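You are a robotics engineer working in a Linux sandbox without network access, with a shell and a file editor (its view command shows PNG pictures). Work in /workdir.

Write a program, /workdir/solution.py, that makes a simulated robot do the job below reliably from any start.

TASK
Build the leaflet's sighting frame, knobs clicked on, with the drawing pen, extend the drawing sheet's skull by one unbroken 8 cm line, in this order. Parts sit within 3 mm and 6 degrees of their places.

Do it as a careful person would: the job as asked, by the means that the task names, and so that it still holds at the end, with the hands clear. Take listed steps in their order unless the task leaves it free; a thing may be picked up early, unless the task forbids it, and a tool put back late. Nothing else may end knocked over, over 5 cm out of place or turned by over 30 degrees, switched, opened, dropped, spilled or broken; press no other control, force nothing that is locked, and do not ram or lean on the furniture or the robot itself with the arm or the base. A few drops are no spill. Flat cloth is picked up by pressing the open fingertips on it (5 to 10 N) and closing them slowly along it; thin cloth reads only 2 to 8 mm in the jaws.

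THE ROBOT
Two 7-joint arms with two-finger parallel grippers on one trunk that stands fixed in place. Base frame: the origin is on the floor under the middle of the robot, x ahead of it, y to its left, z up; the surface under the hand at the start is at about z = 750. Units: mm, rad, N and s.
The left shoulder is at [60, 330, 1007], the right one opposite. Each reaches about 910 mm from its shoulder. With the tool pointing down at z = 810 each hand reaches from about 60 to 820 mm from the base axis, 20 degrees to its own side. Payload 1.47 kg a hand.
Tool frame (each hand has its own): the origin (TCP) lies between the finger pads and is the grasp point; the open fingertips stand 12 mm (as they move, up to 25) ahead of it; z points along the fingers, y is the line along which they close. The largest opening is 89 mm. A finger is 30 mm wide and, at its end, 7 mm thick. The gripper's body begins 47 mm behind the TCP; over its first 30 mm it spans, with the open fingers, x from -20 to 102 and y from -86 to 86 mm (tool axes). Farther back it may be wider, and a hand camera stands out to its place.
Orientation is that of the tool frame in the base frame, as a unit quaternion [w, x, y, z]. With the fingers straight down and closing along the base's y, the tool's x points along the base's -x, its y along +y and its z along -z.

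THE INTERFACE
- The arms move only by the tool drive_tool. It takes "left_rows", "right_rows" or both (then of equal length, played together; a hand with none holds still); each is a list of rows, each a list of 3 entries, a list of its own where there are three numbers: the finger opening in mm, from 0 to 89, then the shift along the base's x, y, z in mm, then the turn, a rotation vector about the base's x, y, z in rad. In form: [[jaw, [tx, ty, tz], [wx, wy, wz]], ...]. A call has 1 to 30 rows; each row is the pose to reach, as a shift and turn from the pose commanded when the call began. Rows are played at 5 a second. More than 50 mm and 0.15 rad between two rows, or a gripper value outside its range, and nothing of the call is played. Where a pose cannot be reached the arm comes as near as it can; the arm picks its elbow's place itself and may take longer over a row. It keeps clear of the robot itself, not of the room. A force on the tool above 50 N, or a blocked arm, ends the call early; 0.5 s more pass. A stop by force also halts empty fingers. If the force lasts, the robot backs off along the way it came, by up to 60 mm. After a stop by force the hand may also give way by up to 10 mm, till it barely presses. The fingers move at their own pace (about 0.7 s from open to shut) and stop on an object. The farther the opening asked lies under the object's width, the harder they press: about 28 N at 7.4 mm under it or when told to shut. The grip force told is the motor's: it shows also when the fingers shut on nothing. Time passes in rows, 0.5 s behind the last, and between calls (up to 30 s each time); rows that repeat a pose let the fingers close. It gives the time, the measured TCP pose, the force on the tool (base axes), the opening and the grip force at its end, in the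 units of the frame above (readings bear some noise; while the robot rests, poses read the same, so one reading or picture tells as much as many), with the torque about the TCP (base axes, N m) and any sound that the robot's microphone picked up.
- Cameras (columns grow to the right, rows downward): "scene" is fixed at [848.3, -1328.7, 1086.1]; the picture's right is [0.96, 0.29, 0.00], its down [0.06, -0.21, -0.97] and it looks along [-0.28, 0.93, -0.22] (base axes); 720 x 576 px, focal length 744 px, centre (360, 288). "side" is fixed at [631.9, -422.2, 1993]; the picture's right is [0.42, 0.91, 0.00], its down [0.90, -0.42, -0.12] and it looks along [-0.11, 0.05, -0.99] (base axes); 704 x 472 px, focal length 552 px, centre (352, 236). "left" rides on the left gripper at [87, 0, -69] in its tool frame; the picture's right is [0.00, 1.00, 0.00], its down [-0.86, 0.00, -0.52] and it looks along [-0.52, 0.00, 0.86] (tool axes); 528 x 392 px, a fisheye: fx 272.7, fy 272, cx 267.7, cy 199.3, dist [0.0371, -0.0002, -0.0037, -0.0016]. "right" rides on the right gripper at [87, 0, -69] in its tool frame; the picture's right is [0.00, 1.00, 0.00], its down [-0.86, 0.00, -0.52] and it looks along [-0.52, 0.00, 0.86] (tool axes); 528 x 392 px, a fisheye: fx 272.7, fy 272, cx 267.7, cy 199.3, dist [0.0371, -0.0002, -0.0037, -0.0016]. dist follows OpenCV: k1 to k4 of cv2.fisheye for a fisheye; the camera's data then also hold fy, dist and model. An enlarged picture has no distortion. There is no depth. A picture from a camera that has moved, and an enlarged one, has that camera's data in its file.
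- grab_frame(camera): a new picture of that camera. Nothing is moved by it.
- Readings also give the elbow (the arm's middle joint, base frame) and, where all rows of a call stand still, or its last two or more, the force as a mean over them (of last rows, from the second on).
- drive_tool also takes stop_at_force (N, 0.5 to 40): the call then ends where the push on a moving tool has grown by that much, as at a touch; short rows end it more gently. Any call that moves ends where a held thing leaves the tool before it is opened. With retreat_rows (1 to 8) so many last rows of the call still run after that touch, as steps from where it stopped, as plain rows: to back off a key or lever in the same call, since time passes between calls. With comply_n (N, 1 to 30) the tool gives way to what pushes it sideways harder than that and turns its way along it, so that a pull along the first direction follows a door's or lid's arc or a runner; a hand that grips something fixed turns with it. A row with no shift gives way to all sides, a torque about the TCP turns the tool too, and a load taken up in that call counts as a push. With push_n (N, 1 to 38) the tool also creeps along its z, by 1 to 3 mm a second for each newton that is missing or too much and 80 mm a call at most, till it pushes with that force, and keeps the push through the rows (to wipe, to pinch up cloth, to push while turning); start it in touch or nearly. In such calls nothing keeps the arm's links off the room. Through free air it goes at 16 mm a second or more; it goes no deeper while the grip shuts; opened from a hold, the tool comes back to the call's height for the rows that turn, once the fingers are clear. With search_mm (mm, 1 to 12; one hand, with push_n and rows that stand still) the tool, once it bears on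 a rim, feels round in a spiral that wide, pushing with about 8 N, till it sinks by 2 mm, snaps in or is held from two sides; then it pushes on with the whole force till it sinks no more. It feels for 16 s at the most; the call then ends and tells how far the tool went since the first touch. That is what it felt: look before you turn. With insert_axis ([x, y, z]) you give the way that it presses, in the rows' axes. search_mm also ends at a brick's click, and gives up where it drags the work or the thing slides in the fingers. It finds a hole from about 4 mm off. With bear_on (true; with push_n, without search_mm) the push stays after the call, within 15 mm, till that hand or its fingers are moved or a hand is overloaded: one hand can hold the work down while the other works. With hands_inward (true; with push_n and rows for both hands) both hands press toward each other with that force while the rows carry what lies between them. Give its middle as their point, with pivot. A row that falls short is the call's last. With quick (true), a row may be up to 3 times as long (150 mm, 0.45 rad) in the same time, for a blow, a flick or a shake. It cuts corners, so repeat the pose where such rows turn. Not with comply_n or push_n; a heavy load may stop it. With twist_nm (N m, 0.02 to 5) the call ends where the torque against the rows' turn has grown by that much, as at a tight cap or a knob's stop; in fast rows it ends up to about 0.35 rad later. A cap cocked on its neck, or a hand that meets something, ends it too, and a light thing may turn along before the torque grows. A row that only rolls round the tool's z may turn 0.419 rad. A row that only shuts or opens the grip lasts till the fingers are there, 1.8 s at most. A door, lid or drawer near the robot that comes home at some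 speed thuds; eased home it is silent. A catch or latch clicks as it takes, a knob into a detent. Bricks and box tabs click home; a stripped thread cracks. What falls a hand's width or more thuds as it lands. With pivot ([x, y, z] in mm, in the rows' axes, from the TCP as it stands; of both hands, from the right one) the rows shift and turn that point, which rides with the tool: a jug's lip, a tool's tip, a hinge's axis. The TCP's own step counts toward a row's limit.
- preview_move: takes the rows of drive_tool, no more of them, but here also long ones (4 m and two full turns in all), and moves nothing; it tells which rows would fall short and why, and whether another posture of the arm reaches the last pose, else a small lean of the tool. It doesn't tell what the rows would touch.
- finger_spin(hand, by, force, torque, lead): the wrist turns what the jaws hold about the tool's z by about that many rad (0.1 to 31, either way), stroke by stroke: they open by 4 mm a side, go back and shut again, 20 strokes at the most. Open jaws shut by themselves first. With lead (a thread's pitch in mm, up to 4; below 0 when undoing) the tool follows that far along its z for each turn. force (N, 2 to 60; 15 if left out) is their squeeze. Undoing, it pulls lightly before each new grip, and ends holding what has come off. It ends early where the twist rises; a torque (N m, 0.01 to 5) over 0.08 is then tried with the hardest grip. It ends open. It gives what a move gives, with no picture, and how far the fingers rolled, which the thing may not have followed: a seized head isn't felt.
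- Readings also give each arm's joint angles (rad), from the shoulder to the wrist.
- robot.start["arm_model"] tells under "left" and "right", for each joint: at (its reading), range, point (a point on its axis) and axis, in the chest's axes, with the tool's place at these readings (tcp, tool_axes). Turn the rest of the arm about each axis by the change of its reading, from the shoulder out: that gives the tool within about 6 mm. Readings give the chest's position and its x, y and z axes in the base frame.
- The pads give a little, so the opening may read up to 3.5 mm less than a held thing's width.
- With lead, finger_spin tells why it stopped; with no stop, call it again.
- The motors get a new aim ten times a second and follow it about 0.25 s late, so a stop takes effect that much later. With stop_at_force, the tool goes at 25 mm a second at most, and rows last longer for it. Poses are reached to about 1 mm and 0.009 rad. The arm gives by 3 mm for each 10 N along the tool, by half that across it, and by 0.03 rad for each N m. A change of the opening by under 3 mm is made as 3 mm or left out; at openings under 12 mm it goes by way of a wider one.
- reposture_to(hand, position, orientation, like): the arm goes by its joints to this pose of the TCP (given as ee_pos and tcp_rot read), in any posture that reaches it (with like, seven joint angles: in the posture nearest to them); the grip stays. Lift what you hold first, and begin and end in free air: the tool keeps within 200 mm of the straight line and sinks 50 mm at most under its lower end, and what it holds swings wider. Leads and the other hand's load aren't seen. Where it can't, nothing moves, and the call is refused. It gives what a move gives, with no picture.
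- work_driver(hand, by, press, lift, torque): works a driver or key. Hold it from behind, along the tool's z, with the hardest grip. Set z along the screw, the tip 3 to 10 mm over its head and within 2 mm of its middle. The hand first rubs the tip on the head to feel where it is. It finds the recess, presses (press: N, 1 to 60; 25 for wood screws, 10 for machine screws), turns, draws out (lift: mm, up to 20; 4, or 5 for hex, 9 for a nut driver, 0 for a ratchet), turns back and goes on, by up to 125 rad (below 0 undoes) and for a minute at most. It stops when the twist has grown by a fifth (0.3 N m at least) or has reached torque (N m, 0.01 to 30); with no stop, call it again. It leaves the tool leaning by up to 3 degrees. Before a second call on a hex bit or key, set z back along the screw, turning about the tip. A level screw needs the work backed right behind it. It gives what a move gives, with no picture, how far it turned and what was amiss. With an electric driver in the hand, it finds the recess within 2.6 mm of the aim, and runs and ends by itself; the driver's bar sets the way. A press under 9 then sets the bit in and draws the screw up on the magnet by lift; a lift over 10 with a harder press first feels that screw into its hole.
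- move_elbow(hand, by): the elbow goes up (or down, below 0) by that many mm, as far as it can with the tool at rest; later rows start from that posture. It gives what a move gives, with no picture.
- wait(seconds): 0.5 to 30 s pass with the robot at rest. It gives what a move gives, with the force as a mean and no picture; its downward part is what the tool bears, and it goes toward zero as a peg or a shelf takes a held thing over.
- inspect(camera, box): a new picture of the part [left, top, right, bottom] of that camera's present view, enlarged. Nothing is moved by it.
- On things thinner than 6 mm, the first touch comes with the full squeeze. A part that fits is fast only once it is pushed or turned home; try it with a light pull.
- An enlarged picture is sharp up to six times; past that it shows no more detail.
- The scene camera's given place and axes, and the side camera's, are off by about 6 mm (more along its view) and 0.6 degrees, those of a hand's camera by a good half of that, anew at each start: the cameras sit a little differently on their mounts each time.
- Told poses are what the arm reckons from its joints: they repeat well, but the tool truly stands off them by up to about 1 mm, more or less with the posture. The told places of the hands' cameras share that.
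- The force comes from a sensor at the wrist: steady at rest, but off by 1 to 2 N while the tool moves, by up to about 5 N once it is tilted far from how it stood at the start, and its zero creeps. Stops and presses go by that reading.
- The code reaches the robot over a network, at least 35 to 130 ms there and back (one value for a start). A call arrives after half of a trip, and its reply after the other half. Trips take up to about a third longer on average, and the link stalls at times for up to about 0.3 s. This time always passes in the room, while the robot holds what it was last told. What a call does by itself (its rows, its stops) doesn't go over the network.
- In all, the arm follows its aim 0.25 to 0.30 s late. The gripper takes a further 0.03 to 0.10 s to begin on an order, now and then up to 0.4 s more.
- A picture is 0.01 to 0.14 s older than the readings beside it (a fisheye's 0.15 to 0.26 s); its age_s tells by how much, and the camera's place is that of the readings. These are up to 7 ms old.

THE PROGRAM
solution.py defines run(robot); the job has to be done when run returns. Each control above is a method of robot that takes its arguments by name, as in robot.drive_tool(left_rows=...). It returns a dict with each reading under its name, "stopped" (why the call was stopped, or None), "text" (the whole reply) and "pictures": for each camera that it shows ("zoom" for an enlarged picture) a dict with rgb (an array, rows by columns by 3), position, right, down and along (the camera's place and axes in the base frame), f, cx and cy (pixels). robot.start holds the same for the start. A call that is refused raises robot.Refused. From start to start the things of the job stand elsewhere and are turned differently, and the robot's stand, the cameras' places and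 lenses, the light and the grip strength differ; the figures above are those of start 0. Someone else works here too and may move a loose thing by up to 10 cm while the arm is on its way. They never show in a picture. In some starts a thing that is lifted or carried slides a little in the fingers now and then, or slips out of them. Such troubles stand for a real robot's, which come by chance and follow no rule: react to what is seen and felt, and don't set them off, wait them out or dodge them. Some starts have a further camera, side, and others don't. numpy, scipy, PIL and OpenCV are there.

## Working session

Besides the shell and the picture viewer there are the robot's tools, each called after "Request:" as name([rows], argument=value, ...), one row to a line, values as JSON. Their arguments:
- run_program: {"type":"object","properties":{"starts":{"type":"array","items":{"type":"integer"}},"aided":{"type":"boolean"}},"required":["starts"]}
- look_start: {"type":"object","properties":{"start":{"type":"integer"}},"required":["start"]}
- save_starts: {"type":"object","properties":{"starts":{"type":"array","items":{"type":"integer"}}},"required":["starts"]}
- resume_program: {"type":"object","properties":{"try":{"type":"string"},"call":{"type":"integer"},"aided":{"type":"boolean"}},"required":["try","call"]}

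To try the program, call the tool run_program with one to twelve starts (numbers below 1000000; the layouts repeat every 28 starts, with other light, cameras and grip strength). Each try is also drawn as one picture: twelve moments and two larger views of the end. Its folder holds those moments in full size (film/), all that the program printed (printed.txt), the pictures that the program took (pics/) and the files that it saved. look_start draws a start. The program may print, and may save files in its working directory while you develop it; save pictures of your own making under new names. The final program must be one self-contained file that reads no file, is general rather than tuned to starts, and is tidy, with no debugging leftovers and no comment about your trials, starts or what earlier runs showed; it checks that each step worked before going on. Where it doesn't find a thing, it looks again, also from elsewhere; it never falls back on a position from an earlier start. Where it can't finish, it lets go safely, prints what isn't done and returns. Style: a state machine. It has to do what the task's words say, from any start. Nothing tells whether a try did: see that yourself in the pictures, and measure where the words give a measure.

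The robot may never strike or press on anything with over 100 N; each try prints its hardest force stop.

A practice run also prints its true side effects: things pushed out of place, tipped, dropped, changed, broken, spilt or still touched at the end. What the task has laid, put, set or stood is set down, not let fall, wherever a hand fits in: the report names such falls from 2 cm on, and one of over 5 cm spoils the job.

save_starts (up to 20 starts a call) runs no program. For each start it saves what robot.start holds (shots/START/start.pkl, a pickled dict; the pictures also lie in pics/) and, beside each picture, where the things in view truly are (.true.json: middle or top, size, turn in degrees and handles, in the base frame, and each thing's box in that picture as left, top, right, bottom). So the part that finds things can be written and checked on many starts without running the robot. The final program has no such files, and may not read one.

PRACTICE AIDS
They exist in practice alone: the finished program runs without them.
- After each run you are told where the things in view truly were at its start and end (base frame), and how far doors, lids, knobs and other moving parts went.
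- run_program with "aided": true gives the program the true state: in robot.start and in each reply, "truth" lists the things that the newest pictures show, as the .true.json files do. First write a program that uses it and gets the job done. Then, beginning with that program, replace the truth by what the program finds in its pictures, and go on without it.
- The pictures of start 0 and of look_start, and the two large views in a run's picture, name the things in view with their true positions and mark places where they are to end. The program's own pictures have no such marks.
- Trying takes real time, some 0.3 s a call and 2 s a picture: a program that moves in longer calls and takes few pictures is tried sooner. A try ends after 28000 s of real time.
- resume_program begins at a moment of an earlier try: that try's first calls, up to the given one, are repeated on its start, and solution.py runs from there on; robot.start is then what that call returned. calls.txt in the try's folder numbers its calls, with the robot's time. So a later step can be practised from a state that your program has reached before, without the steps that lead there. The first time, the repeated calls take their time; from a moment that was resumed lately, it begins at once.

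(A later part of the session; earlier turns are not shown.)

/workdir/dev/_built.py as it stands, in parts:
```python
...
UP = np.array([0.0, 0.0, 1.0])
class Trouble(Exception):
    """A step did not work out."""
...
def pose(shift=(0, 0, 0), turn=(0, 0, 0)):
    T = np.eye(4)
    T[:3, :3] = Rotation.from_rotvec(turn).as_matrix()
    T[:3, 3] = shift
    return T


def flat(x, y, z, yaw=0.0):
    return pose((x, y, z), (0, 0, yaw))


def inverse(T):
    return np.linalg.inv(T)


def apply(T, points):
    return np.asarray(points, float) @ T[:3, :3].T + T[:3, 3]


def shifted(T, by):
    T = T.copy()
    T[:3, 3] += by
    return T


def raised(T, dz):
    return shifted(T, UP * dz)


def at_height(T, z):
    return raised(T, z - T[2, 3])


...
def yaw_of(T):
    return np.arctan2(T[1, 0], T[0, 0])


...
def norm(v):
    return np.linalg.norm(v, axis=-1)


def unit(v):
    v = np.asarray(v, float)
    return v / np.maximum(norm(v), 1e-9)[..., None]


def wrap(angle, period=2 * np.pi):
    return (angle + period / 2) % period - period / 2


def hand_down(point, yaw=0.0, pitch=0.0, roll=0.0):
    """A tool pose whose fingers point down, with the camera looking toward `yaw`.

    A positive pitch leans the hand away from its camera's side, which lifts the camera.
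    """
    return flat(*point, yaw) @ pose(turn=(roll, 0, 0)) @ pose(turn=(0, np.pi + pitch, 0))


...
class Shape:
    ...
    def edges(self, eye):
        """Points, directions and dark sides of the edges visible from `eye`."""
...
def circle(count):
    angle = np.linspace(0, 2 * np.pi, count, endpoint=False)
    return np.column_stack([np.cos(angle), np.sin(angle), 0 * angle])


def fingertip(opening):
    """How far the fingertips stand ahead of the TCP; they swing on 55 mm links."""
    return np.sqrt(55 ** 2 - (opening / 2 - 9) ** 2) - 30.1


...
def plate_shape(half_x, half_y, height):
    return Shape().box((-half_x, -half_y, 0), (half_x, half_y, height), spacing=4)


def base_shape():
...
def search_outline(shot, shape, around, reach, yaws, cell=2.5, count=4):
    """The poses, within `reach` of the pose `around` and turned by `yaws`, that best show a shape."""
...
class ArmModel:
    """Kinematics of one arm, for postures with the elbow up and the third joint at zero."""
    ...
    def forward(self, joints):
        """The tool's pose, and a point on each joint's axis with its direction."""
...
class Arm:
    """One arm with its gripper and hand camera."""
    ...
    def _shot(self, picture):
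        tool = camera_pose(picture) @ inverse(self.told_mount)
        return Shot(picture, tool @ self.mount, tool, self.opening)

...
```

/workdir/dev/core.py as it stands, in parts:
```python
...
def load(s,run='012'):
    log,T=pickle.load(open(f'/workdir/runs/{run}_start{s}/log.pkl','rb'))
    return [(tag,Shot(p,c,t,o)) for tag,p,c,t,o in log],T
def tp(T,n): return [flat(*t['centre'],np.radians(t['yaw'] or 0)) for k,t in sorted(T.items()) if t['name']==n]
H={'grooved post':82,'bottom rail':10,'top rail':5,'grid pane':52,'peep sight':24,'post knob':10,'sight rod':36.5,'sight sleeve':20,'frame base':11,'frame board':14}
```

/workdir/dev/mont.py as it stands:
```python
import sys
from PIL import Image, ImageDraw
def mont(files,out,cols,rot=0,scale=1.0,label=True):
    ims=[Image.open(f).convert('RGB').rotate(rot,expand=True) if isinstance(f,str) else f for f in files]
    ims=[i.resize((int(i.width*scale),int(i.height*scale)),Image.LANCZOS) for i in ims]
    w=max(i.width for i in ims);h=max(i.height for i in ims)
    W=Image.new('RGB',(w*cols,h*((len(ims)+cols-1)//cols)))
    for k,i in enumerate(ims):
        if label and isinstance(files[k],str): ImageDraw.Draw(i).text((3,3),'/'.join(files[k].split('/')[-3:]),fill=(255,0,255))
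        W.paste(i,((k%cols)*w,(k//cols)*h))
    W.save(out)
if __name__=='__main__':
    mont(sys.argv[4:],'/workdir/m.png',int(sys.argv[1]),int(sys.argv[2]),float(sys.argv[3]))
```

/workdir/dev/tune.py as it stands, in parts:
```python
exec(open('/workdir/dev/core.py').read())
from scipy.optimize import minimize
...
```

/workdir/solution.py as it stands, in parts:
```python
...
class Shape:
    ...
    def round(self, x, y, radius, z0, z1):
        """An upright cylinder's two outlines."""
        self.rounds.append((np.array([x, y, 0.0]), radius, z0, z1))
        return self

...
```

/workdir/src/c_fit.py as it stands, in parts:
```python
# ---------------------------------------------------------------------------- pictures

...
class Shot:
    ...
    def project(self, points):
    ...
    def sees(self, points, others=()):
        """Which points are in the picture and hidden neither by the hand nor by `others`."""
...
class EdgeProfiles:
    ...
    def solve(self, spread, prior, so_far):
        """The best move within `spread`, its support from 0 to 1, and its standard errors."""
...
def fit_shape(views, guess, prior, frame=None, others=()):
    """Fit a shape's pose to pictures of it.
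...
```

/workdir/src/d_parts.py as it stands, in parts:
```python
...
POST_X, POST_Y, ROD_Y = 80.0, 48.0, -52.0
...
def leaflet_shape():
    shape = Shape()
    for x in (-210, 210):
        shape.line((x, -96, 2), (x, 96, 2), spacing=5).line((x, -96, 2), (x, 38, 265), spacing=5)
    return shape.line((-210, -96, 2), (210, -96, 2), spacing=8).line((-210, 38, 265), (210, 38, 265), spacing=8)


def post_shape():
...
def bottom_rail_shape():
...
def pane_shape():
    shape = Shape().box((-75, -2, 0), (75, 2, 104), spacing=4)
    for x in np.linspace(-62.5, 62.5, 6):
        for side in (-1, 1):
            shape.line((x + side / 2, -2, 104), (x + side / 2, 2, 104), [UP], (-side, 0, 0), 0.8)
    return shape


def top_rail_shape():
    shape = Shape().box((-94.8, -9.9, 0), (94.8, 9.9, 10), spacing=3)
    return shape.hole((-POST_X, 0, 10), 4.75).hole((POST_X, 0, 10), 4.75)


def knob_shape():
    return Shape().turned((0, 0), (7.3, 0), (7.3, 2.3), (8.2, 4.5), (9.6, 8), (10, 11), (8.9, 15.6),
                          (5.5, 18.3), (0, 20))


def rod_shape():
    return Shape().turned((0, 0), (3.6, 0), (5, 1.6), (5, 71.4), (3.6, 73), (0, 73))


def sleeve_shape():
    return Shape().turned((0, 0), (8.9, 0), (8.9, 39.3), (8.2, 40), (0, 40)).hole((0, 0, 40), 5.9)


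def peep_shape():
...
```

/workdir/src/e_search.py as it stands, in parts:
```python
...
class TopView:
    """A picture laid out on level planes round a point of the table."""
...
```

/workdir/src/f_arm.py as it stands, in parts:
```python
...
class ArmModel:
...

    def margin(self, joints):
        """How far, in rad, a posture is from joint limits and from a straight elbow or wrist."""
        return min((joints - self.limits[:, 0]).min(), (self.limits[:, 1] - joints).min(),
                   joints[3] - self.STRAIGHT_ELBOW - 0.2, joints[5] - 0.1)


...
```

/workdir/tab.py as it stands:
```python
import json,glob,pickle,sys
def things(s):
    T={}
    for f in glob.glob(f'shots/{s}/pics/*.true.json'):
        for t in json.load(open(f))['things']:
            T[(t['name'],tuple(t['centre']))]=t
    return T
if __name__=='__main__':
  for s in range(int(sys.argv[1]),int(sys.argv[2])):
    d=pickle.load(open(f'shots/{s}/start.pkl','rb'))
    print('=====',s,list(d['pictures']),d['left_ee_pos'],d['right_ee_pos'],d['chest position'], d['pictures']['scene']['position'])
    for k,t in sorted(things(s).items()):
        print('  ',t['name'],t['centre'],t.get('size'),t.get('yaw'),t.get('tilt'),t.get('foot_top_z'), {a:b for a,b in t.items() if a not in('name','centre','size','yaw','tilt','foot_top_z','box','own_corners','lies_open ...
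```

```bash
cd /workdir && cat > /tmp/s2.py <<'EOF'
exec(open('/workdir/dev/core.py').read())
import time,tab
class R: pass
def shots(s):
    r=R(); r.start=pickle.load(open(f'/workdir/shots/{s}/start.pkl','rb')); out={}
    for side in('left','right'):
        a=Arm(r,side); out[side]=a._shot(r.start['pictures'][side])
    return out
data=[(s,dict(load(s)[0]),load(s)[1]) for s in (2,8,11,16,19,22)]+[(s,shots(s),tab.things(s)) for s in range(28,58)]
for name,shape,ar,reach,yaws,cell,h,per in (
        ('frame base',base_shape(),flat(400,-150,750),330,np.radians(np.arange(0,360,3)),2.5,11,2*np.pi),
        ('frame board',plate_shape(180,115,18),flat(400,100,750),300,np.radians(np.arange(0,180,2)),3,14,np.pi)):
    res=[];t0=time.time()
    for s,D,T in data:
        if not tp(T,name): continue
        P=raised(tp(T,name)[0],-h)
        pts=apply(P,shape.edges(np.array([0,0,1000.]))[0])
        sh=max(D['left'],D['right'],key=lambda sh:sh.sees(pts).mean()); vis=sh.sees(pts).mean()
        C=search_outline(sh,shape,ar,reach,yaws,cell,6)
        k=[i for i,c in enumerate(C) if norm((c-P)[:2,3])<15 and abs(wrap(yaw_of(c)-yaw_of(P),per))<.1]
        res.append(f'{s}:{k[0] if k else "X"}({vis:.1f})')
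    print(name,' '.join(res),(time.time()-t0)/len(res))
EOF
export OMP_NUM_THREADS=1 OPENBLAS_NUM_THREADS=1; python /tmp/s2.py
```

```text
frame base 2:0(1.0) 8:0(1.0) 11:0(1.0) 16:0(1.0) 19:0(1.0) 22:0(1.0) 28:0(1.0) 29:0(1.0) 30:0(1.0) 31:0(1.0) 32:0(1.0) 33:0(0.8) 34:0(1.0) 35:0(1.0) 36:0(1.0) 37:0(1.0) 38:0(1.0) 39:0(1.0) 40:0(0.9) 41:0(1.0) 42:0(1.0) 43:0(1.0) 44:0(1.0) 45:0(1.0) 46:0(1.0) 47:0(1.0) 48:0(1.0) 49:0(1.0) 50:0(0.7) 51:0(1.0) 52:0(1.0) 53:0(1.0) 54:0(1.0) 55:0(1.0) 56:0(1.0) 57:0(1.0) 0.4592660599284702
frame board 2:0(1.0) 8:0(0.9) 11:0(1.0) 16:0(1.0) 19:0(1.0) 22:0(0.9) 28:0(0.8) 29:0(1.0) 30:0(1.0) 31:0(1.0) 32:0(1.0) 33:0(0.7) 34:0(1.0) 35:0(1.0) 36:0(1.0) 37:0(1.0) 38:0(1.0) 39:0(1.0) 40:0(0.8) 41:1(0.7) 42:0(1.0) 43:0(0.9) 44:0(0.8) 45:0(1.0) 46:0(1.0) 47:0(1.0) 48:0(0.6) 49:0(0.8) 50:0(0.8) 51:1(0.6) 52:0(1.0) 53:0(0.8) 54:0(0.8) 55:0(1.0) 56:0(1.0) 57:0(1.0) 0.26890985833273995
```

```bash
cd /workdir && cat >> src/e_search.py <<'EOF'
def search_colour(shot, tint, around, reach, count=5):
    """Spots about 20 mm wide, near the point `around` and at its height, that stand out in a tint.

    `tint` weighs the logarithms of red, green and blue.
    """
    view = TopView(shot, around, reach, 1.5)
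    colours, seen = view.colours(around[2])
    strength = np.log(colours + 10) @ np.float32(tint)
    spot = cv2.GaussianBlur(strength, (0, 0), 2.5)
    rim = cv2.circle(np.zeros((25, 25), np.uint8), (12, 12), 12, 1)
    spot = (spot - cv2.dilate(spot, rim)) * seen
    peaks = np.argwhere((spot == cv2.dilate(spot, np.ones((11, 11)))) & (spot > 0.1))
    peaks = peaks[np.argsort(-spot[tuple(peaks.T)])[:count]]
    return [np.r_[view.grid[j, i], around[2], spot[j, i]] for j, i in peaks]


EOF
cat > /tmp/s3.py <<'EOF'
exec(open('/tmp/s2.py').read().split('for name,shape')[0])
for name,tint,z in (('post knob',(-1,2,-1),762),('post knob',(-.7,1.7,-1),762),('sight sleeve',(1,-1.7,.7),775)):
    res=[]
    for s,D,T in data:
        Ps=tp(T,name); sh=D['right']
        C=search_colour(sh,tint,np.array([400,-100,z]),300)
        good=[c[3] for c in C if any(norm(sh.project(c[:3])-sh.project(P[:3,3]))<9 for P in Ps)]
        bad=[c[3] for c in C if c[3] not in good]
        n=sum(sh.sees(P[None,:3,3])[0] for P in Ps)
        res.append(f'{s}:{n}/'+','.join('%.2f'%g for g in good)+'|'+('%.2f'%max(bad) if bad else ''))
    print(name,'  '.join(res))
EOF
export OMP_NUM_THREADS=1 OPENBLAS_NUM_THREADS=1; python /tmp/s3.py
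```

```text
post knob 2:2/0.49,0.44|  8:2/0.45,0.45|  11:2/0.53,0.52|  16:2/0.51,0.47|  19:2/0.50,0.42|  22:2/0.50,0.46|  28:2/0.58,0.57|0.10  29:1/0.49|  30:2/0.42,0.38|  31:2/0.54,0.47|  32:2/0.52,0.45|0.11  33:2/0.47,0.43|  34:2/0.52,0.51|  35:2/0.32,0.20|  36:2/0.46,0.38|  37:2/0.51,0.47|  38:2/0.55,0.52|  39:2/0.49,0.44|  40:0/0.16,0.12|  41:2/0.55,0.49|0.15  42:2/0.51,0.41|0.36  43:2/0.50,0.40|  44:2/0.44,0.42|  45:2/0.56,0.55|  46:2/0.58,0.53|  47:2/0.55,0.52|  48:1/0.47|  49:2/0.53,0.47|  50:2/0.55,0.51|  51:2/0.51,0.42|  52:2/0.44,0.38|  53:2/0.52,0.48|0.14  54:2/0.53,0.44|  55:2/0.52,0.45|  56:0/|0.17  57:1/0.45|
post knob 2:2/0.49,0.48|0.13  8:2/0.50,0.43|  11:2/0.58,0.57|  16:2/0.52,0.49|  19:2/0.49,0.45|  22:2/0.57,0.52|  28:2/0.65,0.64|0.11  29:1/0.54|0.10  30:2/0.43,0.40|  31:2/0.53,0.51|  32:2/0.59,0.50|  33:2/0.47,0.46|  34:2/0.59,0.57|  35:2/0.36,0.22|  36:2/0.44,0.41|  37:2/0.56,0.52|  38:2/0.61,0.57|  39:2/0.55,0.49|  40:0/0.16,0.11|  41:2/0.61,0.53|0.12  42:2/0.55,0.44|0.40  43:2/0.56,0.43|  44:2/0.46,0.42|  45:2/0.62,0.60|  46:2/0.65,0.58|0.14  47:2/0.61,0.51|0.11  48:1/0.53|  49:2/0.59,0.52|  50:2/0.62,0.57|  51:2/0.57,0.47|  52:2/0.49,0.42|  53:2/0.57,0.46|0.12  54:2/0.58,0.48|0.15  55:2/0.58,0.49|  56:0/|0.18  57:1/0.50|
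sight sleeve 2:1/0.15,0.15|  8:1/0.62|  11:1/0.81|  16:1/0.70|  19:1/0.63|  22:1/0.30|  28:1/0.39|  29:1/0.34|  30:1/0.15|  31:1/|  32:1/0.17,0.16|  33:1/0.59|  34:1/0.77|  35:1/|  36:1/0.13|  37:1/0.13|  38:0/|  39:0/|  40:1/|  41:1/0.14|  42:1/|0.11  43:1/|  44:1/0.62|  45:1/0.39|  46:1/0.63|  47:1/0.74|  48:1/0.26|  49:1/0.16|  50:1/0.16,0.16|  51:1/0.22|  52:1/0.79|  53:1/0.24|  54:1/0.24|  55:1/|  56:1/0.48|  57:1/0.16|
```

```bash
cd /workdir && cat > /tmp/a1.py <<'EOF'
exec(open('/workdir/dev/core.py').read())
st=pickle.load(open('/workdir/shots/0/start.pkl','rb'))
m=ArmModel(st,'left')
q=m.solve(hand_down((500,330,900),0,0)); T,P,A=m.forward(q)
print(q); print(np.c_[P,A]); print(m.limits.T)
for y in (0,1,2,3,-1,-2,-3):
    q=m.solve(hand_down((500,330,900),y,0)); print(y,q)
import time;t=time.time()
for i in range(50): m.solve(hand_down((500,100,900),1,0.3))
print((time.time()-t)/50)
lay=pickle.load(open('dev/lay.pkl','rb')); print(type(lay),len(lay)); 
k=list(lay)[0]; print(k,type(lay[k]), list(lay[k])[:3])
EOF
python /tmp/a1.py; cat dev/lay.py
```

```text
import sys; sys.path.insert(0,'/workdir')
from tab import things
import pickle,os
L={}
for s in range(70):
    if not os.path.exists(f'shots/{s}'): continue
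    for t in things(s).values():
        k=(t['name'],tuple(t['centre']))
        L.setdefault(s%28,{})[k]=t
for s,c,y in ((0,[362,-680,883],-92),(4,[371,-518,883],-91),(12,[407,-606,883],-87)):
    L[s][('frame leaflet',tuple(map(float,c)))]=dict(name='frame leaflet',centre=c,yaw=y)
pickle.dump(L,open('dev/lay.pkl','wb'))
for s in range(28):
    g=lambda n:[(*map(int,t['centre'][:2]),int(t.get('yaw',0))) for t in L[s].values() if t['name']==n]
    print(s,g('frame base'),g('frame leaflet'),g('drawing pen'))Traceback (most recent call last):
  File "/tmp/a1.py", line 4, in <module>
    q=m.solve(hand_down((500,330,900),0,0)); T,P,A=m.forward(q)
                                                   ~~~~~~~~~^^^
  File "/workdir/dev/_built.py", line 580, in forward
    turns = Rotation.from_rotvec(self.axes * (joints - self.rest)[:, None]).as_matrix()
                                              ~~~~~~~^~~~~~~~~~~
TypeError: unsupported operand type(s) for -: 'NoneType' and 'float'
```

View /workdir/runs/012_start16/film.png

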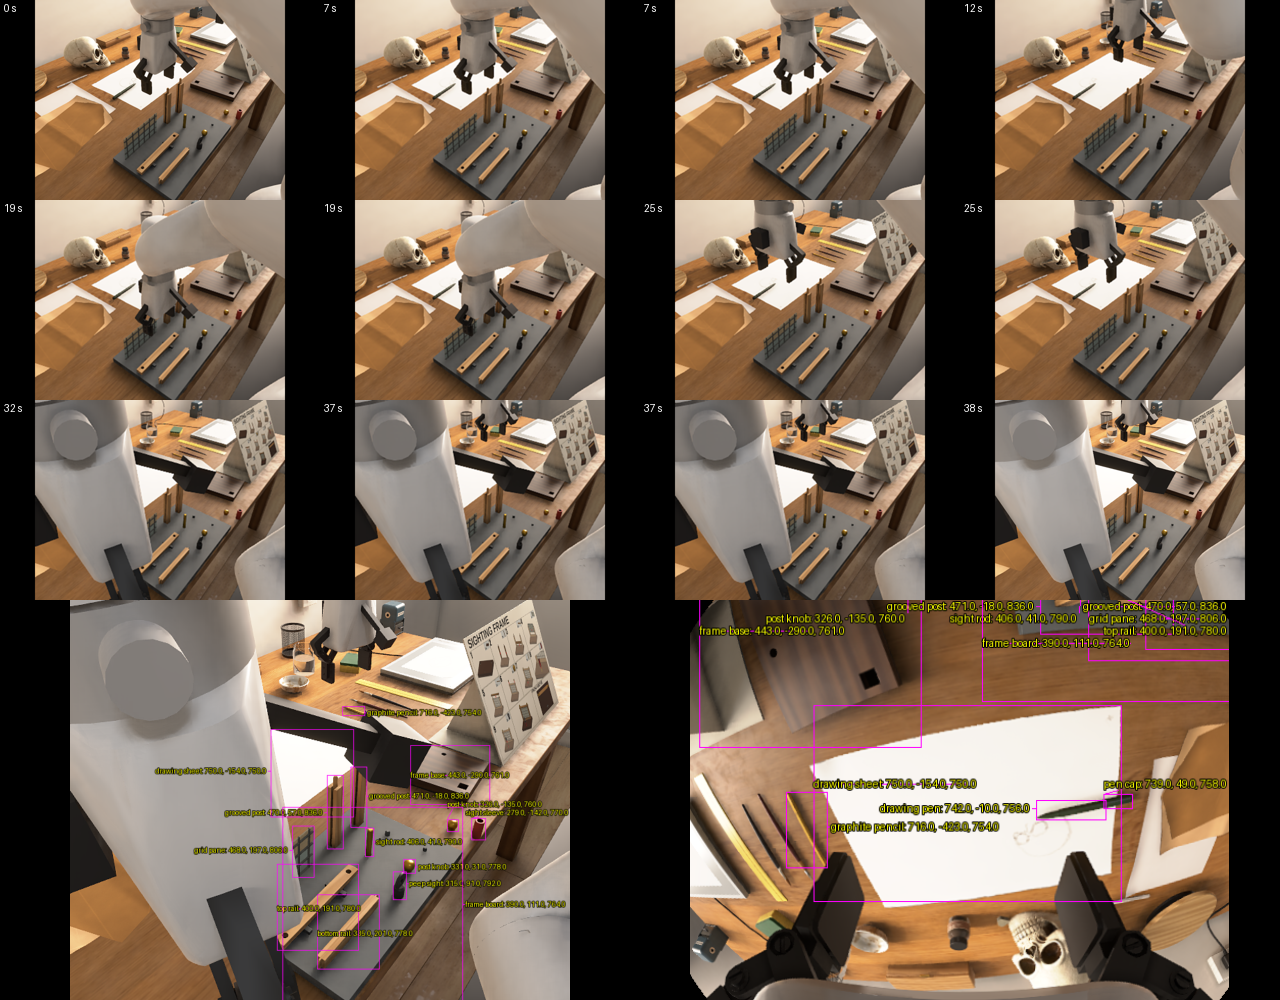

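```bash
cd /workdir && sed -i 's/hand_down((500,330,900),0,0)); T/hand_down((500,330,900),1,0)); T/' /tmp/a1.py && python /tmp/a1.py && python dev/lay.py
```

```text
[-0.001 -0.014  0.     2.261 -0.     0.894 -2.142]
[[  60.066  329.888 1007.       0.       0.      -1.   ]
 [  60.066  329.888 1007.      -0.       1.       0.   ]
 [  55.866  329.853 1299.93     0.014   -0.      -1.   ]
 [ 108.366  329.858 1300.723   -0.       1.      -0.   ]
 [ 423.996  329.971 1146.743   -0.78    -0.       0.626]
 [ 423.996  329.971 1146.743   -0.       1.       0.   ]
 [ 499.986  329.982 1049.775   -0.       0.       1.   ]]
[[-3.054 -2.025 -3.054 -0.052 -3.054 -1.658 -3.054]
 [ 3.054  2.059  3.054  3.159  3.054  3.107  3.054]]
0 None
1 [-0.001 -0.014  0.     2.261 -0.     0.894 -2.142]
2 [-0.001 -0.014  0.     2.261 -0.     0.894 -1.142]
3 [-0.001 -0.014  0.     2.261 -0.     0.894 -0.142]
-1 [-0.001 -0.014  0.     2.261 -0.     0.894  2.141]
-2 [-0.001 -0.014  0.     2.261 -0.     0.894  1.141]
-3 [-0.001 -0.014  0.     2.261 -0.     0.894  0.141]
0.0006725788116455078
<class 'dict'> 28
0 <class 'dict'> [('frame base', (391.0, -287.0, 761.0)), ('grooved post', (463.0, 27.0, 836.0)), ('grooved post', (477.0, -47.0, 836.0))]
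0 [(391, -287, 0)] [(362, -680, -92)] [(697, -75, -173)]
1 [(399, -132, -180)] [(350, -520, -94)] [(697, 75, -173)]
2 [(448, -197, 3)] [(418, -531, -87)] [(747, -25, -173)]
3 [(401, -321, 0)] [] [(697, -75, -173)]
4 [(384, -175, -104)] [(371, -518, -91)] [(697, 25, -173)]
5 [(313, -270, -87)] [(352, -631, -95)] [(697, -25, -173)]
6 [(429, -284, -23)] [(394, -627, -89)] [(747, -75, -173)]
7 [(425, -335, -80)] [(402, -683, -93)] [(742, -125, 180)]
8 [(434, -244, -73)] [] [(747, -24, -173), (747, -25, -173)]
9 [(356, -121, -82)] [] [(697, 75, -173)]
10 [(393, -190, -88)] [(378, -535, -93)] [(697, 25, -173)]
11 [(391, -263, 2)] [] [(697, -25, -173)]
12 [(441, -235, -11)] [(407, -606, -87)] [(747, -25, -173)]
13 [(421, -176, -91)] [] [(690, 51, -180)]
14 [(442, -142, -23)] [] [(747, 75, -173)]
15 [(449, -226, -80)] [(423, -586, -95)] [(747, -25, -173), (747, -24, -173)]
16 [(443, -290, 6)] [(422, -616, -91)] [(742, -10, -177)]
17 [(397, -297, -82)] [] [(747, -75, -173)]
18 [(429, -227, -175)] [] [(695, 49, -179)]
19 [(419, -177, -78)] [] [(697, 25, -173), (697, 26, -173)]
20 [(424, -238, 11)] [] [(697, -25, -173)]
21 [(355, -258, -54)] [] [(693, -71, -178)]
22 [(351, -230, 157)] [] [(697, -25, -173)]
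23 [(365, -233, -86)] [] [(697, -25, -173)]
24 [(442, -188, -87)] [] [(745, -24, -179)]
25 [(407, -253, -80)] [] [(697, -25, -173)]
26 [(435, -189, -84)] [] [(747, 25, -173)]
27 [(401, -301, -73)] [] [(745, -48, 180)]
```

```bash
cd /workdir && python - <<'EOF'
p='/workdir/src/e_search.py'; s=open(p).read()
a=s.index('def search_colour')
s=s[:a]+'''def search_colour(shot, tint, size, around, reach, count=4):
    """Points near `around`, at its height, where a spot under `size` wide stands out in a tint.

    `tint` weighs the logarithms of red, green and blue.
    """
    view = TopView(shot, around, reach, 1.5)
    colours, seen = view.colours(around[2])
    spot = cv2.GaussianBlur(np.log(colours + 10) @ np.float32(tint), (0, 0), 2.5)
    r = int(size / 2 / view.cell)
    spot = seen * (spot - cv2.dilate(spot, cv2.circle(np.zeros((2 * r + 1,) * 2, np.uint8), (r, r), r, 1)))
    peaks = np.argwhere((spot == cv2.dilate(spot, np.ones((r, r)))) & (spot > 0.18))
    peaks = peaks[np.argsort(-spot[tuple(peaks.T)])[:count]]
    return [np.r_[view.grid[j, i], around[2]] for j, i in peaks]


'''
open(p,'w').write(s)
EOF
cat > src/b_solids.py <<'EOF'
# ---------------------------------------------------------------------------- clearance
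# A solid is a box given as a 4 x 4 matrix: its three half edges, then its middle.

FAR = 60.0


def solid(low, high):
    low, high = np.array(low, float), np.array(high, float)
    return pose((low + high) / 2) @ np.diag([*np.abs(high - low) / 2, 1])


def upright(half_x, half_y, height):
    return solid((-half_x, -half_y, 0), (half_x, half_y, height))


def beam(a, b, half_thick, half_wide):
    """A box from point a to point b, whose width lies level."""
    a, b = np.array(a, float), np.array(b, float)
    side = unit(np.cross(b - a, UP) + 1e-6)
    T = pose((a + b) / 2)
    T[:3, :3] = np.column_stack([(b - a) / 2, half_wide * side, half_thick * unit(np.cross(b - a, side))])
    return T


def gaps(moving, fixed):
    """For each fixed solid, a lower bound of its distance from the moving ones, FAR at most."""
    moving, fixed = np.reshape(moving, (-1, 4, 4))[:, :3], np.reshape(fixed, (-1, 4, 4))[:, :3]
    between = moving[:, None, :, 3] - fixed[None, :, :, 3]
    spans = np.abs(moving[:, None, :, :3]).sum(-1) + np.abs(fixed[None, :, :, :3]).sum(-1)
    i, j = np.nonzero(np.all(np.abs(between) < spans + FAR, axis=-1))
    a, b = moving[i, :, :3].transpose(0, 2, 1), fixed[j, :, :3].transpose(0, 2, 1)
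    axes = unit(np.concatenate([a, b, np.cross(a[:, :, None], b[:, None]).reshape(-1, 9, 3)], 1))
    reach = np.abs(axes @ np.concatenate([a, b], 1).transpose(0, 2, 1)).sum(-1)
    apart = np.abs(axes @ between[i, j, :, None])[..., 0] - reach
    found = np.full(len(fixed), FAR)
    np.minimum.at(found, j, apart.max(1, initial=-FAR))
    return found


def hand_solids(opening):
    """The gripper, its camera and the last joint in the tool frame."""
    h, tip = opening / 2, fingertip(opening)
    found = [solid((-20, -50, -77), (29, 50, -47)), solid((-37, -50, -152), (37, 50, -77)),
             solid((-56, -17, -119), (-33, 17, -82)), solid((-50, -50, -260), (50, 50, -152)),
             beam((80.5, 0, -89), (102, 0, -77), 12.5, 14), beam((36, 0, -122), (82, 0, -92), 7, 14)]
    for side in (-1, 1):
        found += [solid((-16, side * h, tip - 40), (16, side * (h + 7.5), tip)),
                  solid((-12, side * h, tip - 40), (12, side * (h + 16), tip - 8)),
                  solid((-19, side * h, -80), (19, side * max(60, h + 42), tip - 37))]
    return np.array(found)


EOF
cat > /tmp/r1.py <<'EOF'
exec(open('/workdir/dev/core.py').read())
posts=[pose((x,0,0))@upright(9,9,124) for x in(-80,80)]+[pose((x,0,0))@upright(4,4,146) for x in(-80,80)]
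for fall in (0,5,10,15):
  for z in (32,36,40):
    best=(-9,)
    for pitch in np.arange(0.2,0.8,0.03):
        for x in np.arange(-56,-10,2):
            G=hand_down((x,0,z+fall),0,pitch)
            low=z-fingertip(14)*np.cos(pitch)-16*np.sin(pitch)
            g=gaps([raised(G,d)@hand_solids(20) for d in range(0,150,6)],posts).min()
            if g>best[0]: best=(g,pitch,x,low)
    print(fall,z,np.round(best,2))
EOF
export OMP_NUM_THREADS=1 OPENBLAS_NUM_THREADS=1; time python /tmp/r1.py
```

```text
0 32 [  0.     0.41 -12.     2.82]
0 36 [  1.     0.35 -56.     7.16]
0 40 [  2.56   0.35 -44.    11.16]
5 32 [  1.     0.35 -56.     3.16]
5 36 [  3.24   0.2  -46.     8.45]
5 40 [  6.09   0.29 -42.    11.6 ]
10 32 [  4.04   0.2  -46.     4.45]
10 36 [  6.74   0.26 -42.     7.86]
10 40 [  9.6    0.23 -40.    12.14]
15 32 [  7.47   0.23 -42.     4.14]
15 36 [ 10.32   0.2  -40.     8.45]
15 40 [ 11.41   0.2  -38.    12.45]
real	0m39.402s
user	0m38.300s
sys	0m1.092s
```

```bash
cd /workdir && python dev/mont.py 3 0 0.85 shots/1/pics/000_scene.png shots/7/pics/000_scene.png shots/14/pics/000_scene.png && cat runs/012_start16/calls.txt | cut -c1-160 | head -20; ls runs/012_start16/film
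```

```text
1 0.1 s inspect
2 0.1 s inspect
3 0.3 s inspect
4 0.3 s inspect
5 7.3 s reposture_to
6 7.7 s grab_frame
7 7.7 s grab_frame
8 9.2 s reposture_to
9 9.6 s grab_frame
10 11.0 s reposture_to
11 11.4 s inspect
12 11.5 s inspect
13 12.5 s drive_tool
14 14.4 s reposture_to
15 14.8 s inspect
16 14.9 s inspect
17 16.7 s drive_tool
18 18.8 s reposture_to
19 19.2 s inspect
20 19.3 s inspect
00_0s.png
01_7s.png
02_7s.png
03_12s.png
04_19s.png
05_19s.png
06_25s.png
07_25s.png
08_32s.png
09_37s.png
10_37s.png
11_38s.png
```

View /workdir/m.png

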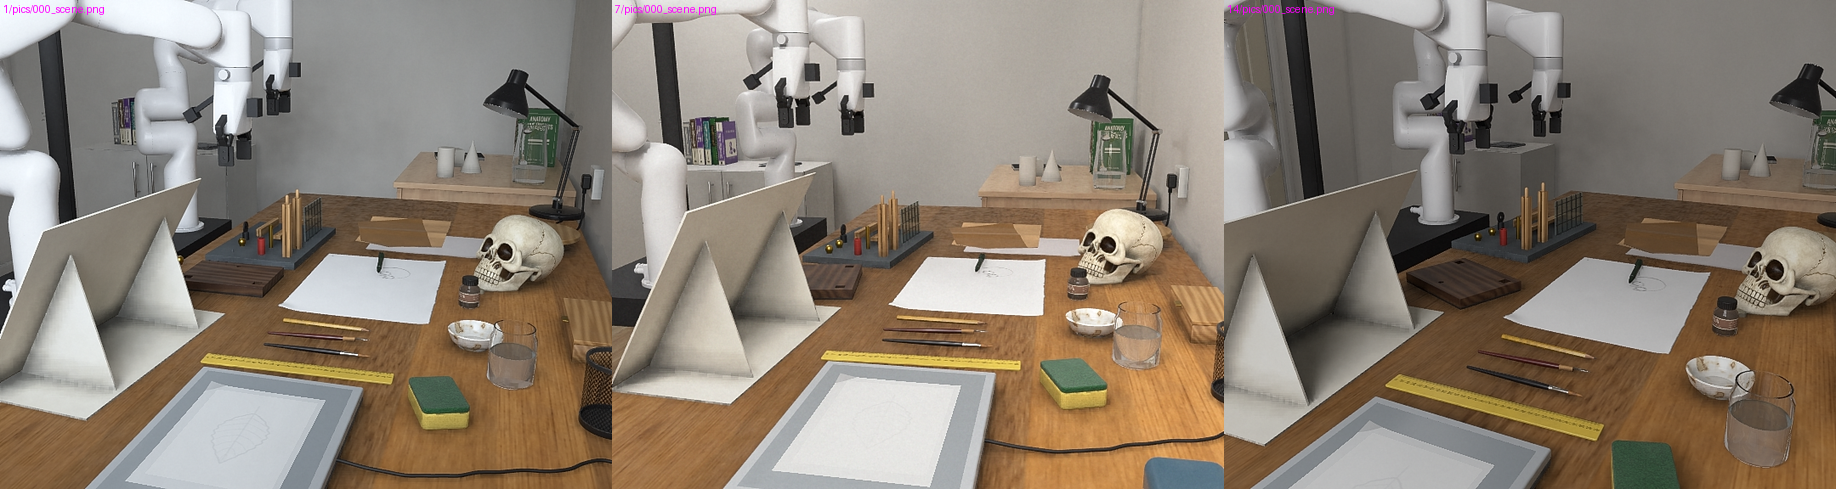

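```bash
cd /workdir && cat >> src/d_parts.py <<'EOF'
@dataclass(eq=False)
class Thing:
    name: str
    shape: Shape
    solids: list
    pose: np.ndarray = None


@dataclass(eq=False)
class Part(Thing):
    width: float = 0.0              # between the jaws
    grips: list = ()                # tool poses in the part's frame, the best first
    turns: int = 2                  # in how many turns about z it looks the same
    slot: tuple = ()                # where it comes on the board
    seat: tuple = ()                # where it goes on the base
    entry: float = 0.0              # how far over its seat it first meets the frame
    mates: list = ()                # the parts that guide it there
    fall: float = 0.0               # how far over its seat the hand has to let go
    tint: tuple = None              # for parts that may stand beside the board
    seated: bool = False

    @property
    def height(self):
        return max(box[2, 3] + box[2, 2] for box in self.solids)


def grips_at(z, yaws=(0.0,), pitches=(0.0, 0.25, -0.25, 0.45)):
    return [hand_down((0, 0, z), yaw, pitch) for pitch in pitches for yaw in yaws]


def kit():
    """The frame's parts in the leaflet's order."""
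    posts = [Part('post', post_shape(), [upright(9, 9, 142), upright(4, 4, 164)], width=18,
                  grips=grips_at(125, (0.0, np.pi / 2)), slot=(x, 80, 4), seat=(side * POST_X, POST_Y, 4),
                  entry=18) for x, side in ((130, -1), (55, 1))]
    bottom_rail = Part('bottom rail', bottom_rail_shape(), [upright(75, 7, 20)], width=14,
                       grips=[hand_down((-42, 0, 36), 0.0, 0.27)], slot=(-90, -55, 18),
                       seat=(0, POST_Y, 22), entry=146, mates=posts, fall=10)
    pane = Part('grid pane', pane_shape(), [upright(75, 2, 104)], width=4, grips=grips_at(102),
                slot=(-85, 80, 4), seat=(0, POST_Y, 42), entry=126, mates=posts)
    top_rail = Part('top rail', top_rail_shape(), [upright(95, 10, 10)], width=20, grips=grips_at(24),
                    slot=(-80, 10, 25), seat=(0, POST_Y, 146), entry=22, mates=posts)
    knobs = [Part('knob', knob_shape(), [upright(10, 10, 20)], width=20, grips=grips_at(28, pitches=(0.0,)),
                  turns=16, slot=(x, -60, 18), seat=(post.seat[0], POST_Y, 156), entry=12, mates=[post],
                  tint=(-0.7, 1.7, -1.0)) for x, post in zip((80, 140), posts)]
    rod = Part('sight rod', rod_shape(), [upright(5, 5, 73)], width=10, grips=grips_at(70), turns=16,
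               slot=(70, 15, 4), seat=(0, ROD_Y, 4), entry=18)
    sleeve = Part('sight sleeve', sleeve_shape(), [upright(9, 9, 40)], width=18, grips=grips_at(42),
                  turns=16, slot=(135, 15, 18), seat=(0, ROD_Y, 22), entry=55, mates=[rod],
                  tint=(1.0, -1.7, 0.7))
    peep = Part('peep sight', peep_shape(), [upright(9, 9, 19), upright(15, 2, 48)], width=4,
                grips=grips_at(50), slot=(20, -75, 18), seat=(0, ROD_Y, 62), entry=15, mates=[rod])
    return [*posts, bottom_rail, pane, top_rail, *knobs, rod, sleeve, peep]


EOF
python - <<'EOF'
p='/workdir/src/f_arm.py'; s=open(p).read()
s=s.replace('''    def margin(self, joints):''','''    def solids(self, joints, opening):
        """The hand, wrist and forearm in a posture."""
        T, points, _ = self.forward(joints)
        return [*T @ hand_solids(opening), beam(points[3], points[4], 55, 60), beam(points[4], points[6], 55, 60)]

    def margin(self, joints):''')
open(p,'w').write(s)
EOF
cat > src/g_plan.py <<'EOF'
# ---------------------------------------------------------------------------- planning

JAW_PLAY = 14.0         # how much wider than a part the jaws open round it
WIDE_OPEN = 88.0
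HOVER = 12.0            # how far over the frame a part is held while it is lined up


def strain(arm, T, rise, opening, obstacles):
    """How awkward it is to come straight down to T from `rise` over it; infinite if impossible."""
    postures = []
    for dz in (rise, 0):
        postures.append(arm.model.solve(raised(T, dz)))
        if postures[-1] is None:
            return np.inf
    path = [raised(T, dz) @ hand_solids(opening) for dz in np.arange(0, rise + 15, 15)]
    room = gaps(np.concatenate([*path, arm.model.solids(postures[-1], opening)]), obstacles)
    if room.min() < 1:
        return np.inf
    return 2 * np.exp(-room / 8).sum() + 3 * np.exp(-min(map(arm.model.margin, postures)) / 0.15)


def turned_poses(T, turns):
    return [T @ pose(turn=UP * 2 * np.pi * k / turns) for k in range(turns)]


def easiest(arm, poses, grip, rise, opening, obstacles):
    """Of a part's equivalent poses, the one that is easiest to come down to, with its strain."""
    strains = [strain(arm, T @ grip, rise, opening, obstacles) for T in poses]
    return poses[np.argmin(strains)], min(strains)


def within_reach(arm, T):
    """T, drawn toward the shoulder as far as it takes to be reached, and its posture."""
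    inward = unit((arm.model.points[0] - T[:3, 3]) * [1, 1, 0])
    for distance in range(0, 200, 20):
        joints = arm.model.solve(shifted(T, distance * inward))
        if joints is not None:
            return shifted(T, distance * inward), joints
    return None, None


def find_route(arm, goal, obstacles, load=()):
    """Two poses with their postures: straight to the first, by the joints to the second, then
    straight to the goal.  `load` holds the solids that are carried, in the tool frame."""
    carried = np.array([*hand_solids(max(arm.opening, arm.jaw)), *load])

    def straight_is_clear(end, via):
        steps = np.linspace(end, via, 2 + int(norm((via - end)[:3, 3]) / 15))
        needed = np.minimum(gaps(end @ carried, obstacles) - 1, 8)
        return np.all(gaps([T @ carried for T in steps], obstacles) >= needed)

    for z in np.arange(min(arm.aim[2, 3], goal[2, 3]), 1250, 30):
        (first, q1), (second, q2) = (within_reach(arm, at_height(T, max(z, T[2, 3]))) for T in (arm.aim, goal))
        if first is None:
            first, q1 = at_height(arm.aim, max(z, arm.aim[2, 3])), arm.joints
        if second is None:
            continue
        swept = [box for q in np.linspace(q1, q2, 40)
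                 for box in (*arm.model.solids(q, 0)[-2:], *arm.model.forward(q)[0] @ carried)]
        if (gaps(swept, obstacles).min() > 20 and straight_is_clear(arm.aim, first)
                and straight_is_clear(goal, second)):
            return first, second, q2
    raise Trouble('there is no free way for the arm')


EOF
cat > /tmp/p1.py <<'EOF'
exec(open('/workdir/dev/core.py').read())
import time
class R: pass
lay=pickle.load(open('/workdir/dev/lay.pkl','rb'))
for s,c,y in ((8,[419,-643,883],-96),(11,[360,-628,883],-86),(19,[345,-560,883],-91),(22,[376,-629,883],-86)):
    lay[s][('frame leaflet',tuple(map(float,c)))]=dict(name='frame leaflet',centre=c,yaw=y)
for s in range(28):
    T=lay[s]
    if tp(T,'frame leaflet'): continue
    best=None
    for k in (s,s+28,s+56):
        if k>69: continue
        r=R(); r.start=pickle.load(open(f'/workdir/shots/{k}/start.pkl','rb')); sh=Arm(r,'right')._shot(r.start['pictures']['right'])
        for c in search_outline(sh,leaflet_shape(),flat(400,-600,750,-np.pi/2),200,np.radians(np.arange(-20,21,2)),4,1):
            f=fit_shape([(sh,leaflet_shape())],c,[3,3,.5,0,0,.03]); print(s,k,f.pose[:2,3].round(),np.degrees(yaw_of(f.pose)).round(),f.support.round(2))
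            if best is None or f.support>best.support: best=f
    c=[*best.pose[:2,3].round(),883]
    T[('frame leaflet',tuple(c))]=dict(name='frame leaflet',centre=c,yaw=np.degrees(yaw_of(best.pose)))
pickle.dump(lay,open('/workdir/dev/lay2.pkl','wb'))
EOF
export OMP_NUM_THREADS=1 OPENBLAS_NUM_THREADS=1; time python /tmp/p1.py | awk '{printf "%s | ", $0} NR%4==0{print ""}'
```

```text
3 3 [ 374. -659.] -82.0 0.67 | 3 31 [ 365. -656.] -84.0 0.61 | 3 59 [ 489. -446.] -82.0 0.24 | 9 9 [ 333. -483.] -89.0 0.64 | 
9 37 [ 358. -572.] -91.0 0.58 | 9 65 [ 337. -490.] -90.0 0.64 | 13 13 [ 356. -594.] -86.0 0.75 | 13 41 [ 360. -588.] -86.0 0.78 | 
13 69 [ 358. -595.] -85.0 0.7 | 14 14 [ 410. -496.] -86.0 0.64 | 14 42 [ 397. -502.] -87.0 0.67 | 17 17 [ 429. -670.] -90.0 0.61 | 
17 45 [ 430. -665.] -90.0 0.67 | 18 18 [ 365. -569.] -91.0 0.62 | 18 46 [ 368. -575.] -91.0 0.63 | 20 20 [ 565. -471.] -74.0 0.21 | 
20 48 [ 364. -647.] -91.0 0.61 | 21 21 [ 358. -692.] -89.0 0.67 | 21 49 [ 357. -709.] -88.0 0.62 | 23 23 [ 357. -614.] -95.0 0.7 | 
23 51 [ 359. -610.] -95.0 0.6 | 24 24 [ 427. -567.] -91.0 0.58 | 24 52 [ 427. -561.] -92.0 0.56 | 25 25 [ 526. -447.] -69.0 0.15 | 
25 53 [ 372. -631.] -87.0 0.61 | 26 26 [ 427. -587.] -90.0 0.65 | 26 54 [ 430. -587.] -90.0 0.64 | 27 27 [ 419. -665.] -86.0 0.56 | 
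27 55 [ 414. -656.] -87.0 0.64 | 
real	0m23.603s
user	0m22.470s
sys	0m1.076s
```

```bash
cd /workdir && cat > /tmp/p2.py <<'EOF'
exec(open('/workdir/dev/core.py').read())
import time
class R: pass
lay=pickle.load(open('/workdir/dev/lay2.pkl','rb'))
r=R(); r.start=pickle.load(open(f'/workdir/shots/0/start.pkl','rb')); arms=[Arm(r,s) for s in('left','right')]
def do(s):
    T=lay[s]; g=lambda n:at_height(tp(T,n)[0],750)
    base=Thing('base',None,[upright(100,75,22)],g('frame base')); board=Thing('board',None,[upright(180,115,18)],g('frame board'))
    leaf=Thing('leaf',None,[upright(210,97,265)],g('frame leaflet')); table=Thing('t',None,[upright(900,900,20)],flat(400,0,730))
    P=kit()
    for p in P:
        p.pose=board.pose@pose(p.slot)
        if p.tint:
            c=tp(T,{'knob':'post knob'}.get(p.name,p.name))
            if min(norm((q-p.pose)[:2,3]) for q in c)>8:
                p.pose=at_height(min(c,key=lambda q:q[2,3]),750)
    out=[];t0=time.time()
    for p in P:
        obs=np.array([t.pose@b for t in (base,board,leaf,table,*P) if t is not p for b in t.solids])
        seat=base.pose@pose(p.seat); best=(np.inf,)
        for a in arms:
            for k,G in enumerate(p.grips):
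                A,ca=easiest(a,turned_poses(p.pose,p.turns),G,70,p.width+JAW_PLAY,obs)
                if ca==np.inf: continue
                B,cb=easiest(a,turned_poses(raised(seat,p.fall),p.turns),G,max(60,p.entry+HOVER-p.fall),p.width+8,obs)
                if ca+cb+0.1*k<best[0]: best=(ca+cb+0.1*k,a.side[0],k,gaps(B@G@hand_solids(p.width+8),obs).min())
        out.append('%s%d:%.1f(%d)'%(best[1],best[2],best[0],best[3]) if best[0]<np.inf else 'XXXX')
        p.pose=seat
    return f'{s:2d} '+' '.join(f'{o:11s}' for o in out)+' %.0fs'%(time.time()-t0)
from multiprocessing import Pool
with Pool(2) as Q: print('\n'.join(Q.map(do,range(28))))
EOF
export OMP_NUM_THREADS=1 OPENBLAS_NUM_THREADS=1; time python /tmp/p2.py
```

```text
 0 l0:0.1(60)  r0:0.1(60)  l0:3.6(6)   r0:0.1(42)  r0:1.5(11)  l0:4.8(3)   r0:4.2(3)   r0:0.5(27)  r2:4.9(8)   r0:1.1(10)  3s
 1 r0:0.1(60)  l0:0.1(60)  l0:3.3(6)   l0:0.2(42)  l0:1.6(12)  r0:4.5(3)   l0:4.1(3)   r0:0.3(27)  l0:1.5(7)   r0:1.0(10)  3s
 2 l0:0.1(60)  r0:0.1(60)  l0:3.2(6)   l0:0.2(42)  r0:1.5(11)  r0:4.6(3)   XXXX        l1:1.4(8)   l1:3.0(6)   l1:2.0(7)   3s
 3 l0:0.2(60)  r0:0.1(60)  l0:4.4(6)   r0:0.2(42)  r0:1.5(11)  r0:4.7(3)   XXXX        r2:1.6(7)   r2:3.1(6)   r0:1.9(7)   3s
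 4 l0:0.1(60)  l4:1.3(7)   l0:3.7(6)   l1:0.2(38)  r0:1.7(11)  r0:4.7(3)   XXXX        l0:0.4(27)  l0:1.5(7)   r0:1.1(10)  3s
 5 l0:0.1(60)  r4:0.7(34)  l0:3.4(6)   l1:0.2(41)  r0:1.6(11)  r0:4.6(3)   r0:8.6(3)   l0:0.3(27)  l2:3.3(7)   l0:1.1(10)  3s
 6 l0:0.1(60)  r0:0.1(60)  l0:3.3(6)   r0:0.2(42)  r0:1.5(12)  r0:4.8(3)   r0:4.2(3)   r0:0.5(24)  r0:2.8(7)   r0:1.2(10)  3s
 7 r0:0.1(60)  r0:0.5(13)  r0:3.2(6)   r0:0.1(42)  r0:1.5(11)  r0:4.7(3)   r0:4.5(3)   r0:0.6(27)  r0:1.8(7)   r0:1.1(10)  3s
 8 l0:0.1(60)  r0:0.1(60)  r0:3.1(6)   r1:0.2(41)  r0:1.5(11)  r0:4.5(3)   r0:6.5(3)   l0:0.4(27)  l0:1.6(7)   r0:1.1(10)  3s
 9 l0:0.1(60)  l1:0.3(24)  r0:3.1(6)   l0:0.1(42)  l0:1.7(11)  r0:4.6(3)   r0:4.2(3)   l0:0.4(27)  l0:1.5(7)   r0:1.1(10)  3s
10 l0:0.1(60)  r4:0.7(24)  r0:3.3(6)   l1:0.2(41)  r0:1.5(11)  r0:4.7(3)   r0:5.6(2)   l0:0.3(27)  l0:1.5(7)   r0:1.1(10)  3s
11 l0:0.1(60)  r0:0.1(60)  l0:3.3(6)   r0:0.2(42)  r0:1.5(12)  l0:4.9(3)   r0:4.2(3)   r0:0.5(27)  l1:2.7(6)   r0:1.1(10)  3s
12 l0:0.1(60)  r0:0.1(60)  r0:3.4(6)   l1:0.2(41)  r0:1.5(11)  r0:4.7(3)   r0:4.1(3)   r0:0.4(27)  r0:1.6(7)   r0:1.0(10)  3s
13 l0:0.1(60)  r0:0.1(58)  r0:3.0(6)   l1:0.2(41)  r0:1.6(12)  r0:4.7(3)   r0:4.1(3)   l0:0.3(27)  l0:1.4(7)   r0:1.0(10)  3s
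14 l0:0.1(60)  l0:0.2(60)  l0:3.5(6)   l0:0.1(42)  l0:1.6(11)  r0:4.6(3)   r0:4.0(3)   l0:0.4(27)  l0:1.6(7)   r0:1.1(10)  3s
15 r0:0.1(60)  r0:0.3(24)  r0:3.1(6)   r1:0.2(41)  r0:1.5(11)  r0:4.7(3)   r0:4.2(3)   l0:0.3(27)  l0:1.6(7)   r0:1.0(10)  3s
16 l0:0.2(60)  r0:0.1(60)  l0:4.3(6)   r0:0.2(42)  r0:1.5(11)  r0:4.6(3)   r0:4.6(3)   r0:1.8(2)   r2:3.3(3)   r0:2.4(2)   3s
17 r0:0.1(60)  r0:0.2(27)  r0:3.2(6)   r0:0.1(42)  r0:1.5(11)  r0:4.7(3)   r0:4.2(3)   l2:0.5(23)  l0:1.9(7)   r0:1.3(10)  3s
18 r0:0.2(38)  l2:0.6(19)  r0:5.5(6)   r2:0.5(29)  r0:1.6(11)  r0:4.7(3)   r0:4.4(3)   l0:0.3(27)  l0:2.5(7)   r0:1.0(10)  3s
19 l0:0.1(60)  r0:0.1(44)  r0:3.0(6)   l1:0.2(41)  r0:1.6(11)  r0:4.5(3)   r0:5.8(3)   l0:0.3(27)  l0:1.4(7)   r0:1.0(10)  3s
20 l0:0.1(60)  r0:0.1(60)  l0:3.3(6)   r0:0.1(42)  r0:1.5(11)  r0:4.6(3)   l0:5.1(3)   r0:0.4(27)  r0:1.7(7)   r0:1.0(10)  3s
21 l0:0.1(60)  r0:0.1(60)  r0:3.3(6)   r0:0.1(42)  r0:1.5(11)  r0:4.8(3)   r0:6.1(3)   l0:0.4(27)  l0:1.6(8)   l0:1.1(10)  3s
22 r0:0.2(43)  l0:0.1(60)  r0:3.4(6)   l1:0.2(41)  r0:1.6(12)  r0:4.8(3)   l0:4.1(3)   l0:0.3(27)  l0:1.4(7)   l0:1.0(10)  3s
23 l0:0.1(60)  r0:0.2(40)  r0:3.2(6)   r0:0.2(42)  r0:1.5(12)  r0:4.7(4)   r0:4.2(4)   l0:0.3(27)  l0:1.4(7)   l0:1.1(10)  3s
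24 l0:0.1(60)  r0:0.2(35)  r0:3.0(6)   l1:0.2(41)  r0:1.6(11)  r0:4.7(3)   r0:4.1(3)   l0:0.3(27)  l0:1.4(7)   r0:1.0(10)  3s
25 l0:0.1(60)  r0:0.1(34)  r0:3.2(6)   r0:0.1(42)  r0:1.5(11)  r0:4.5(3)   r0:4.7(3)   l0:0.4(27)  l0:1.5(7)   l0:1.1(10)  3s
26 l0:0.1(60)  r0:0.1(56)  r0:3.0(6)   l1:0.2(41)  r0:1.5(11)  r0:4.7(3)   r0:4.1(3)   l0:0.3(27)  l0:1.4(7)   r0:1.0(10)  3s
27 r0:0.1(60)  r0:0.3(18)  r0:3.1(6)   r0:0.2(42)  r0:1.5(11)  r0:4.7(3)   r0:4.4(3)   l1:0.5(23)  l1:1.8(7)   r0:1.2(10)  3s
real	0m51.857s
user	1m29.387s
sys	0m0.771s
```

```bash
cd /workdir && cat > /tmp/p3.py <<'EOF'
exec(open('/workdir/dev/core.py').read())
import tab
for s in range(28):
  o=[]
  for k in (s,s+28,s+56):
    if k>69: continue
    T=tab.things(k); B=at_height(tp(T,'frame base')[0],750)
    o.append(' '.join(t['name'][-4:]+str(np.round(apply(inverse(B),t['centre'])[:2]).astype(int).tolist()) for t in T.values() if t['name'] in('post knob','sight sleeve') and t['foot_top_z'][0]<760))
  print(s,set(o))
EOF
python /tmp/p3.py
```

```text
0 {'eeve[73, 104]'}
1 {'knob[169, -94]'}
2 {'knob[-132, 50]'}
3 {'knob[-55, 85]'}
4 {''}
5 {'eeve[1, 121] knob[-126, -17]'}
6 {'eeve[-174, 34]'}
7 {''}
8 {'eeve[-68, -115] knob[-114, -81]'}
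9 {''}
10 {'eeve[-76, -135]'}
11 {'eeve[-147, 95]'}
12 {''}
13 {''}
14 {''}
15 {''}
16 {'eeve[-148, 164] knob[-100, 166]'}
17 {''}
18 {'eeve[128, -42]'}
19 {'eeve[-118, -152] knob[-112, -72]'}
20 {'knob[-163, 122]'}
21 {''}
22 {''}
23 {''}
24 {'eeve[26, -137]'}
25 {'knob[-132, -121]'}
26 {''}
27 {''}
```

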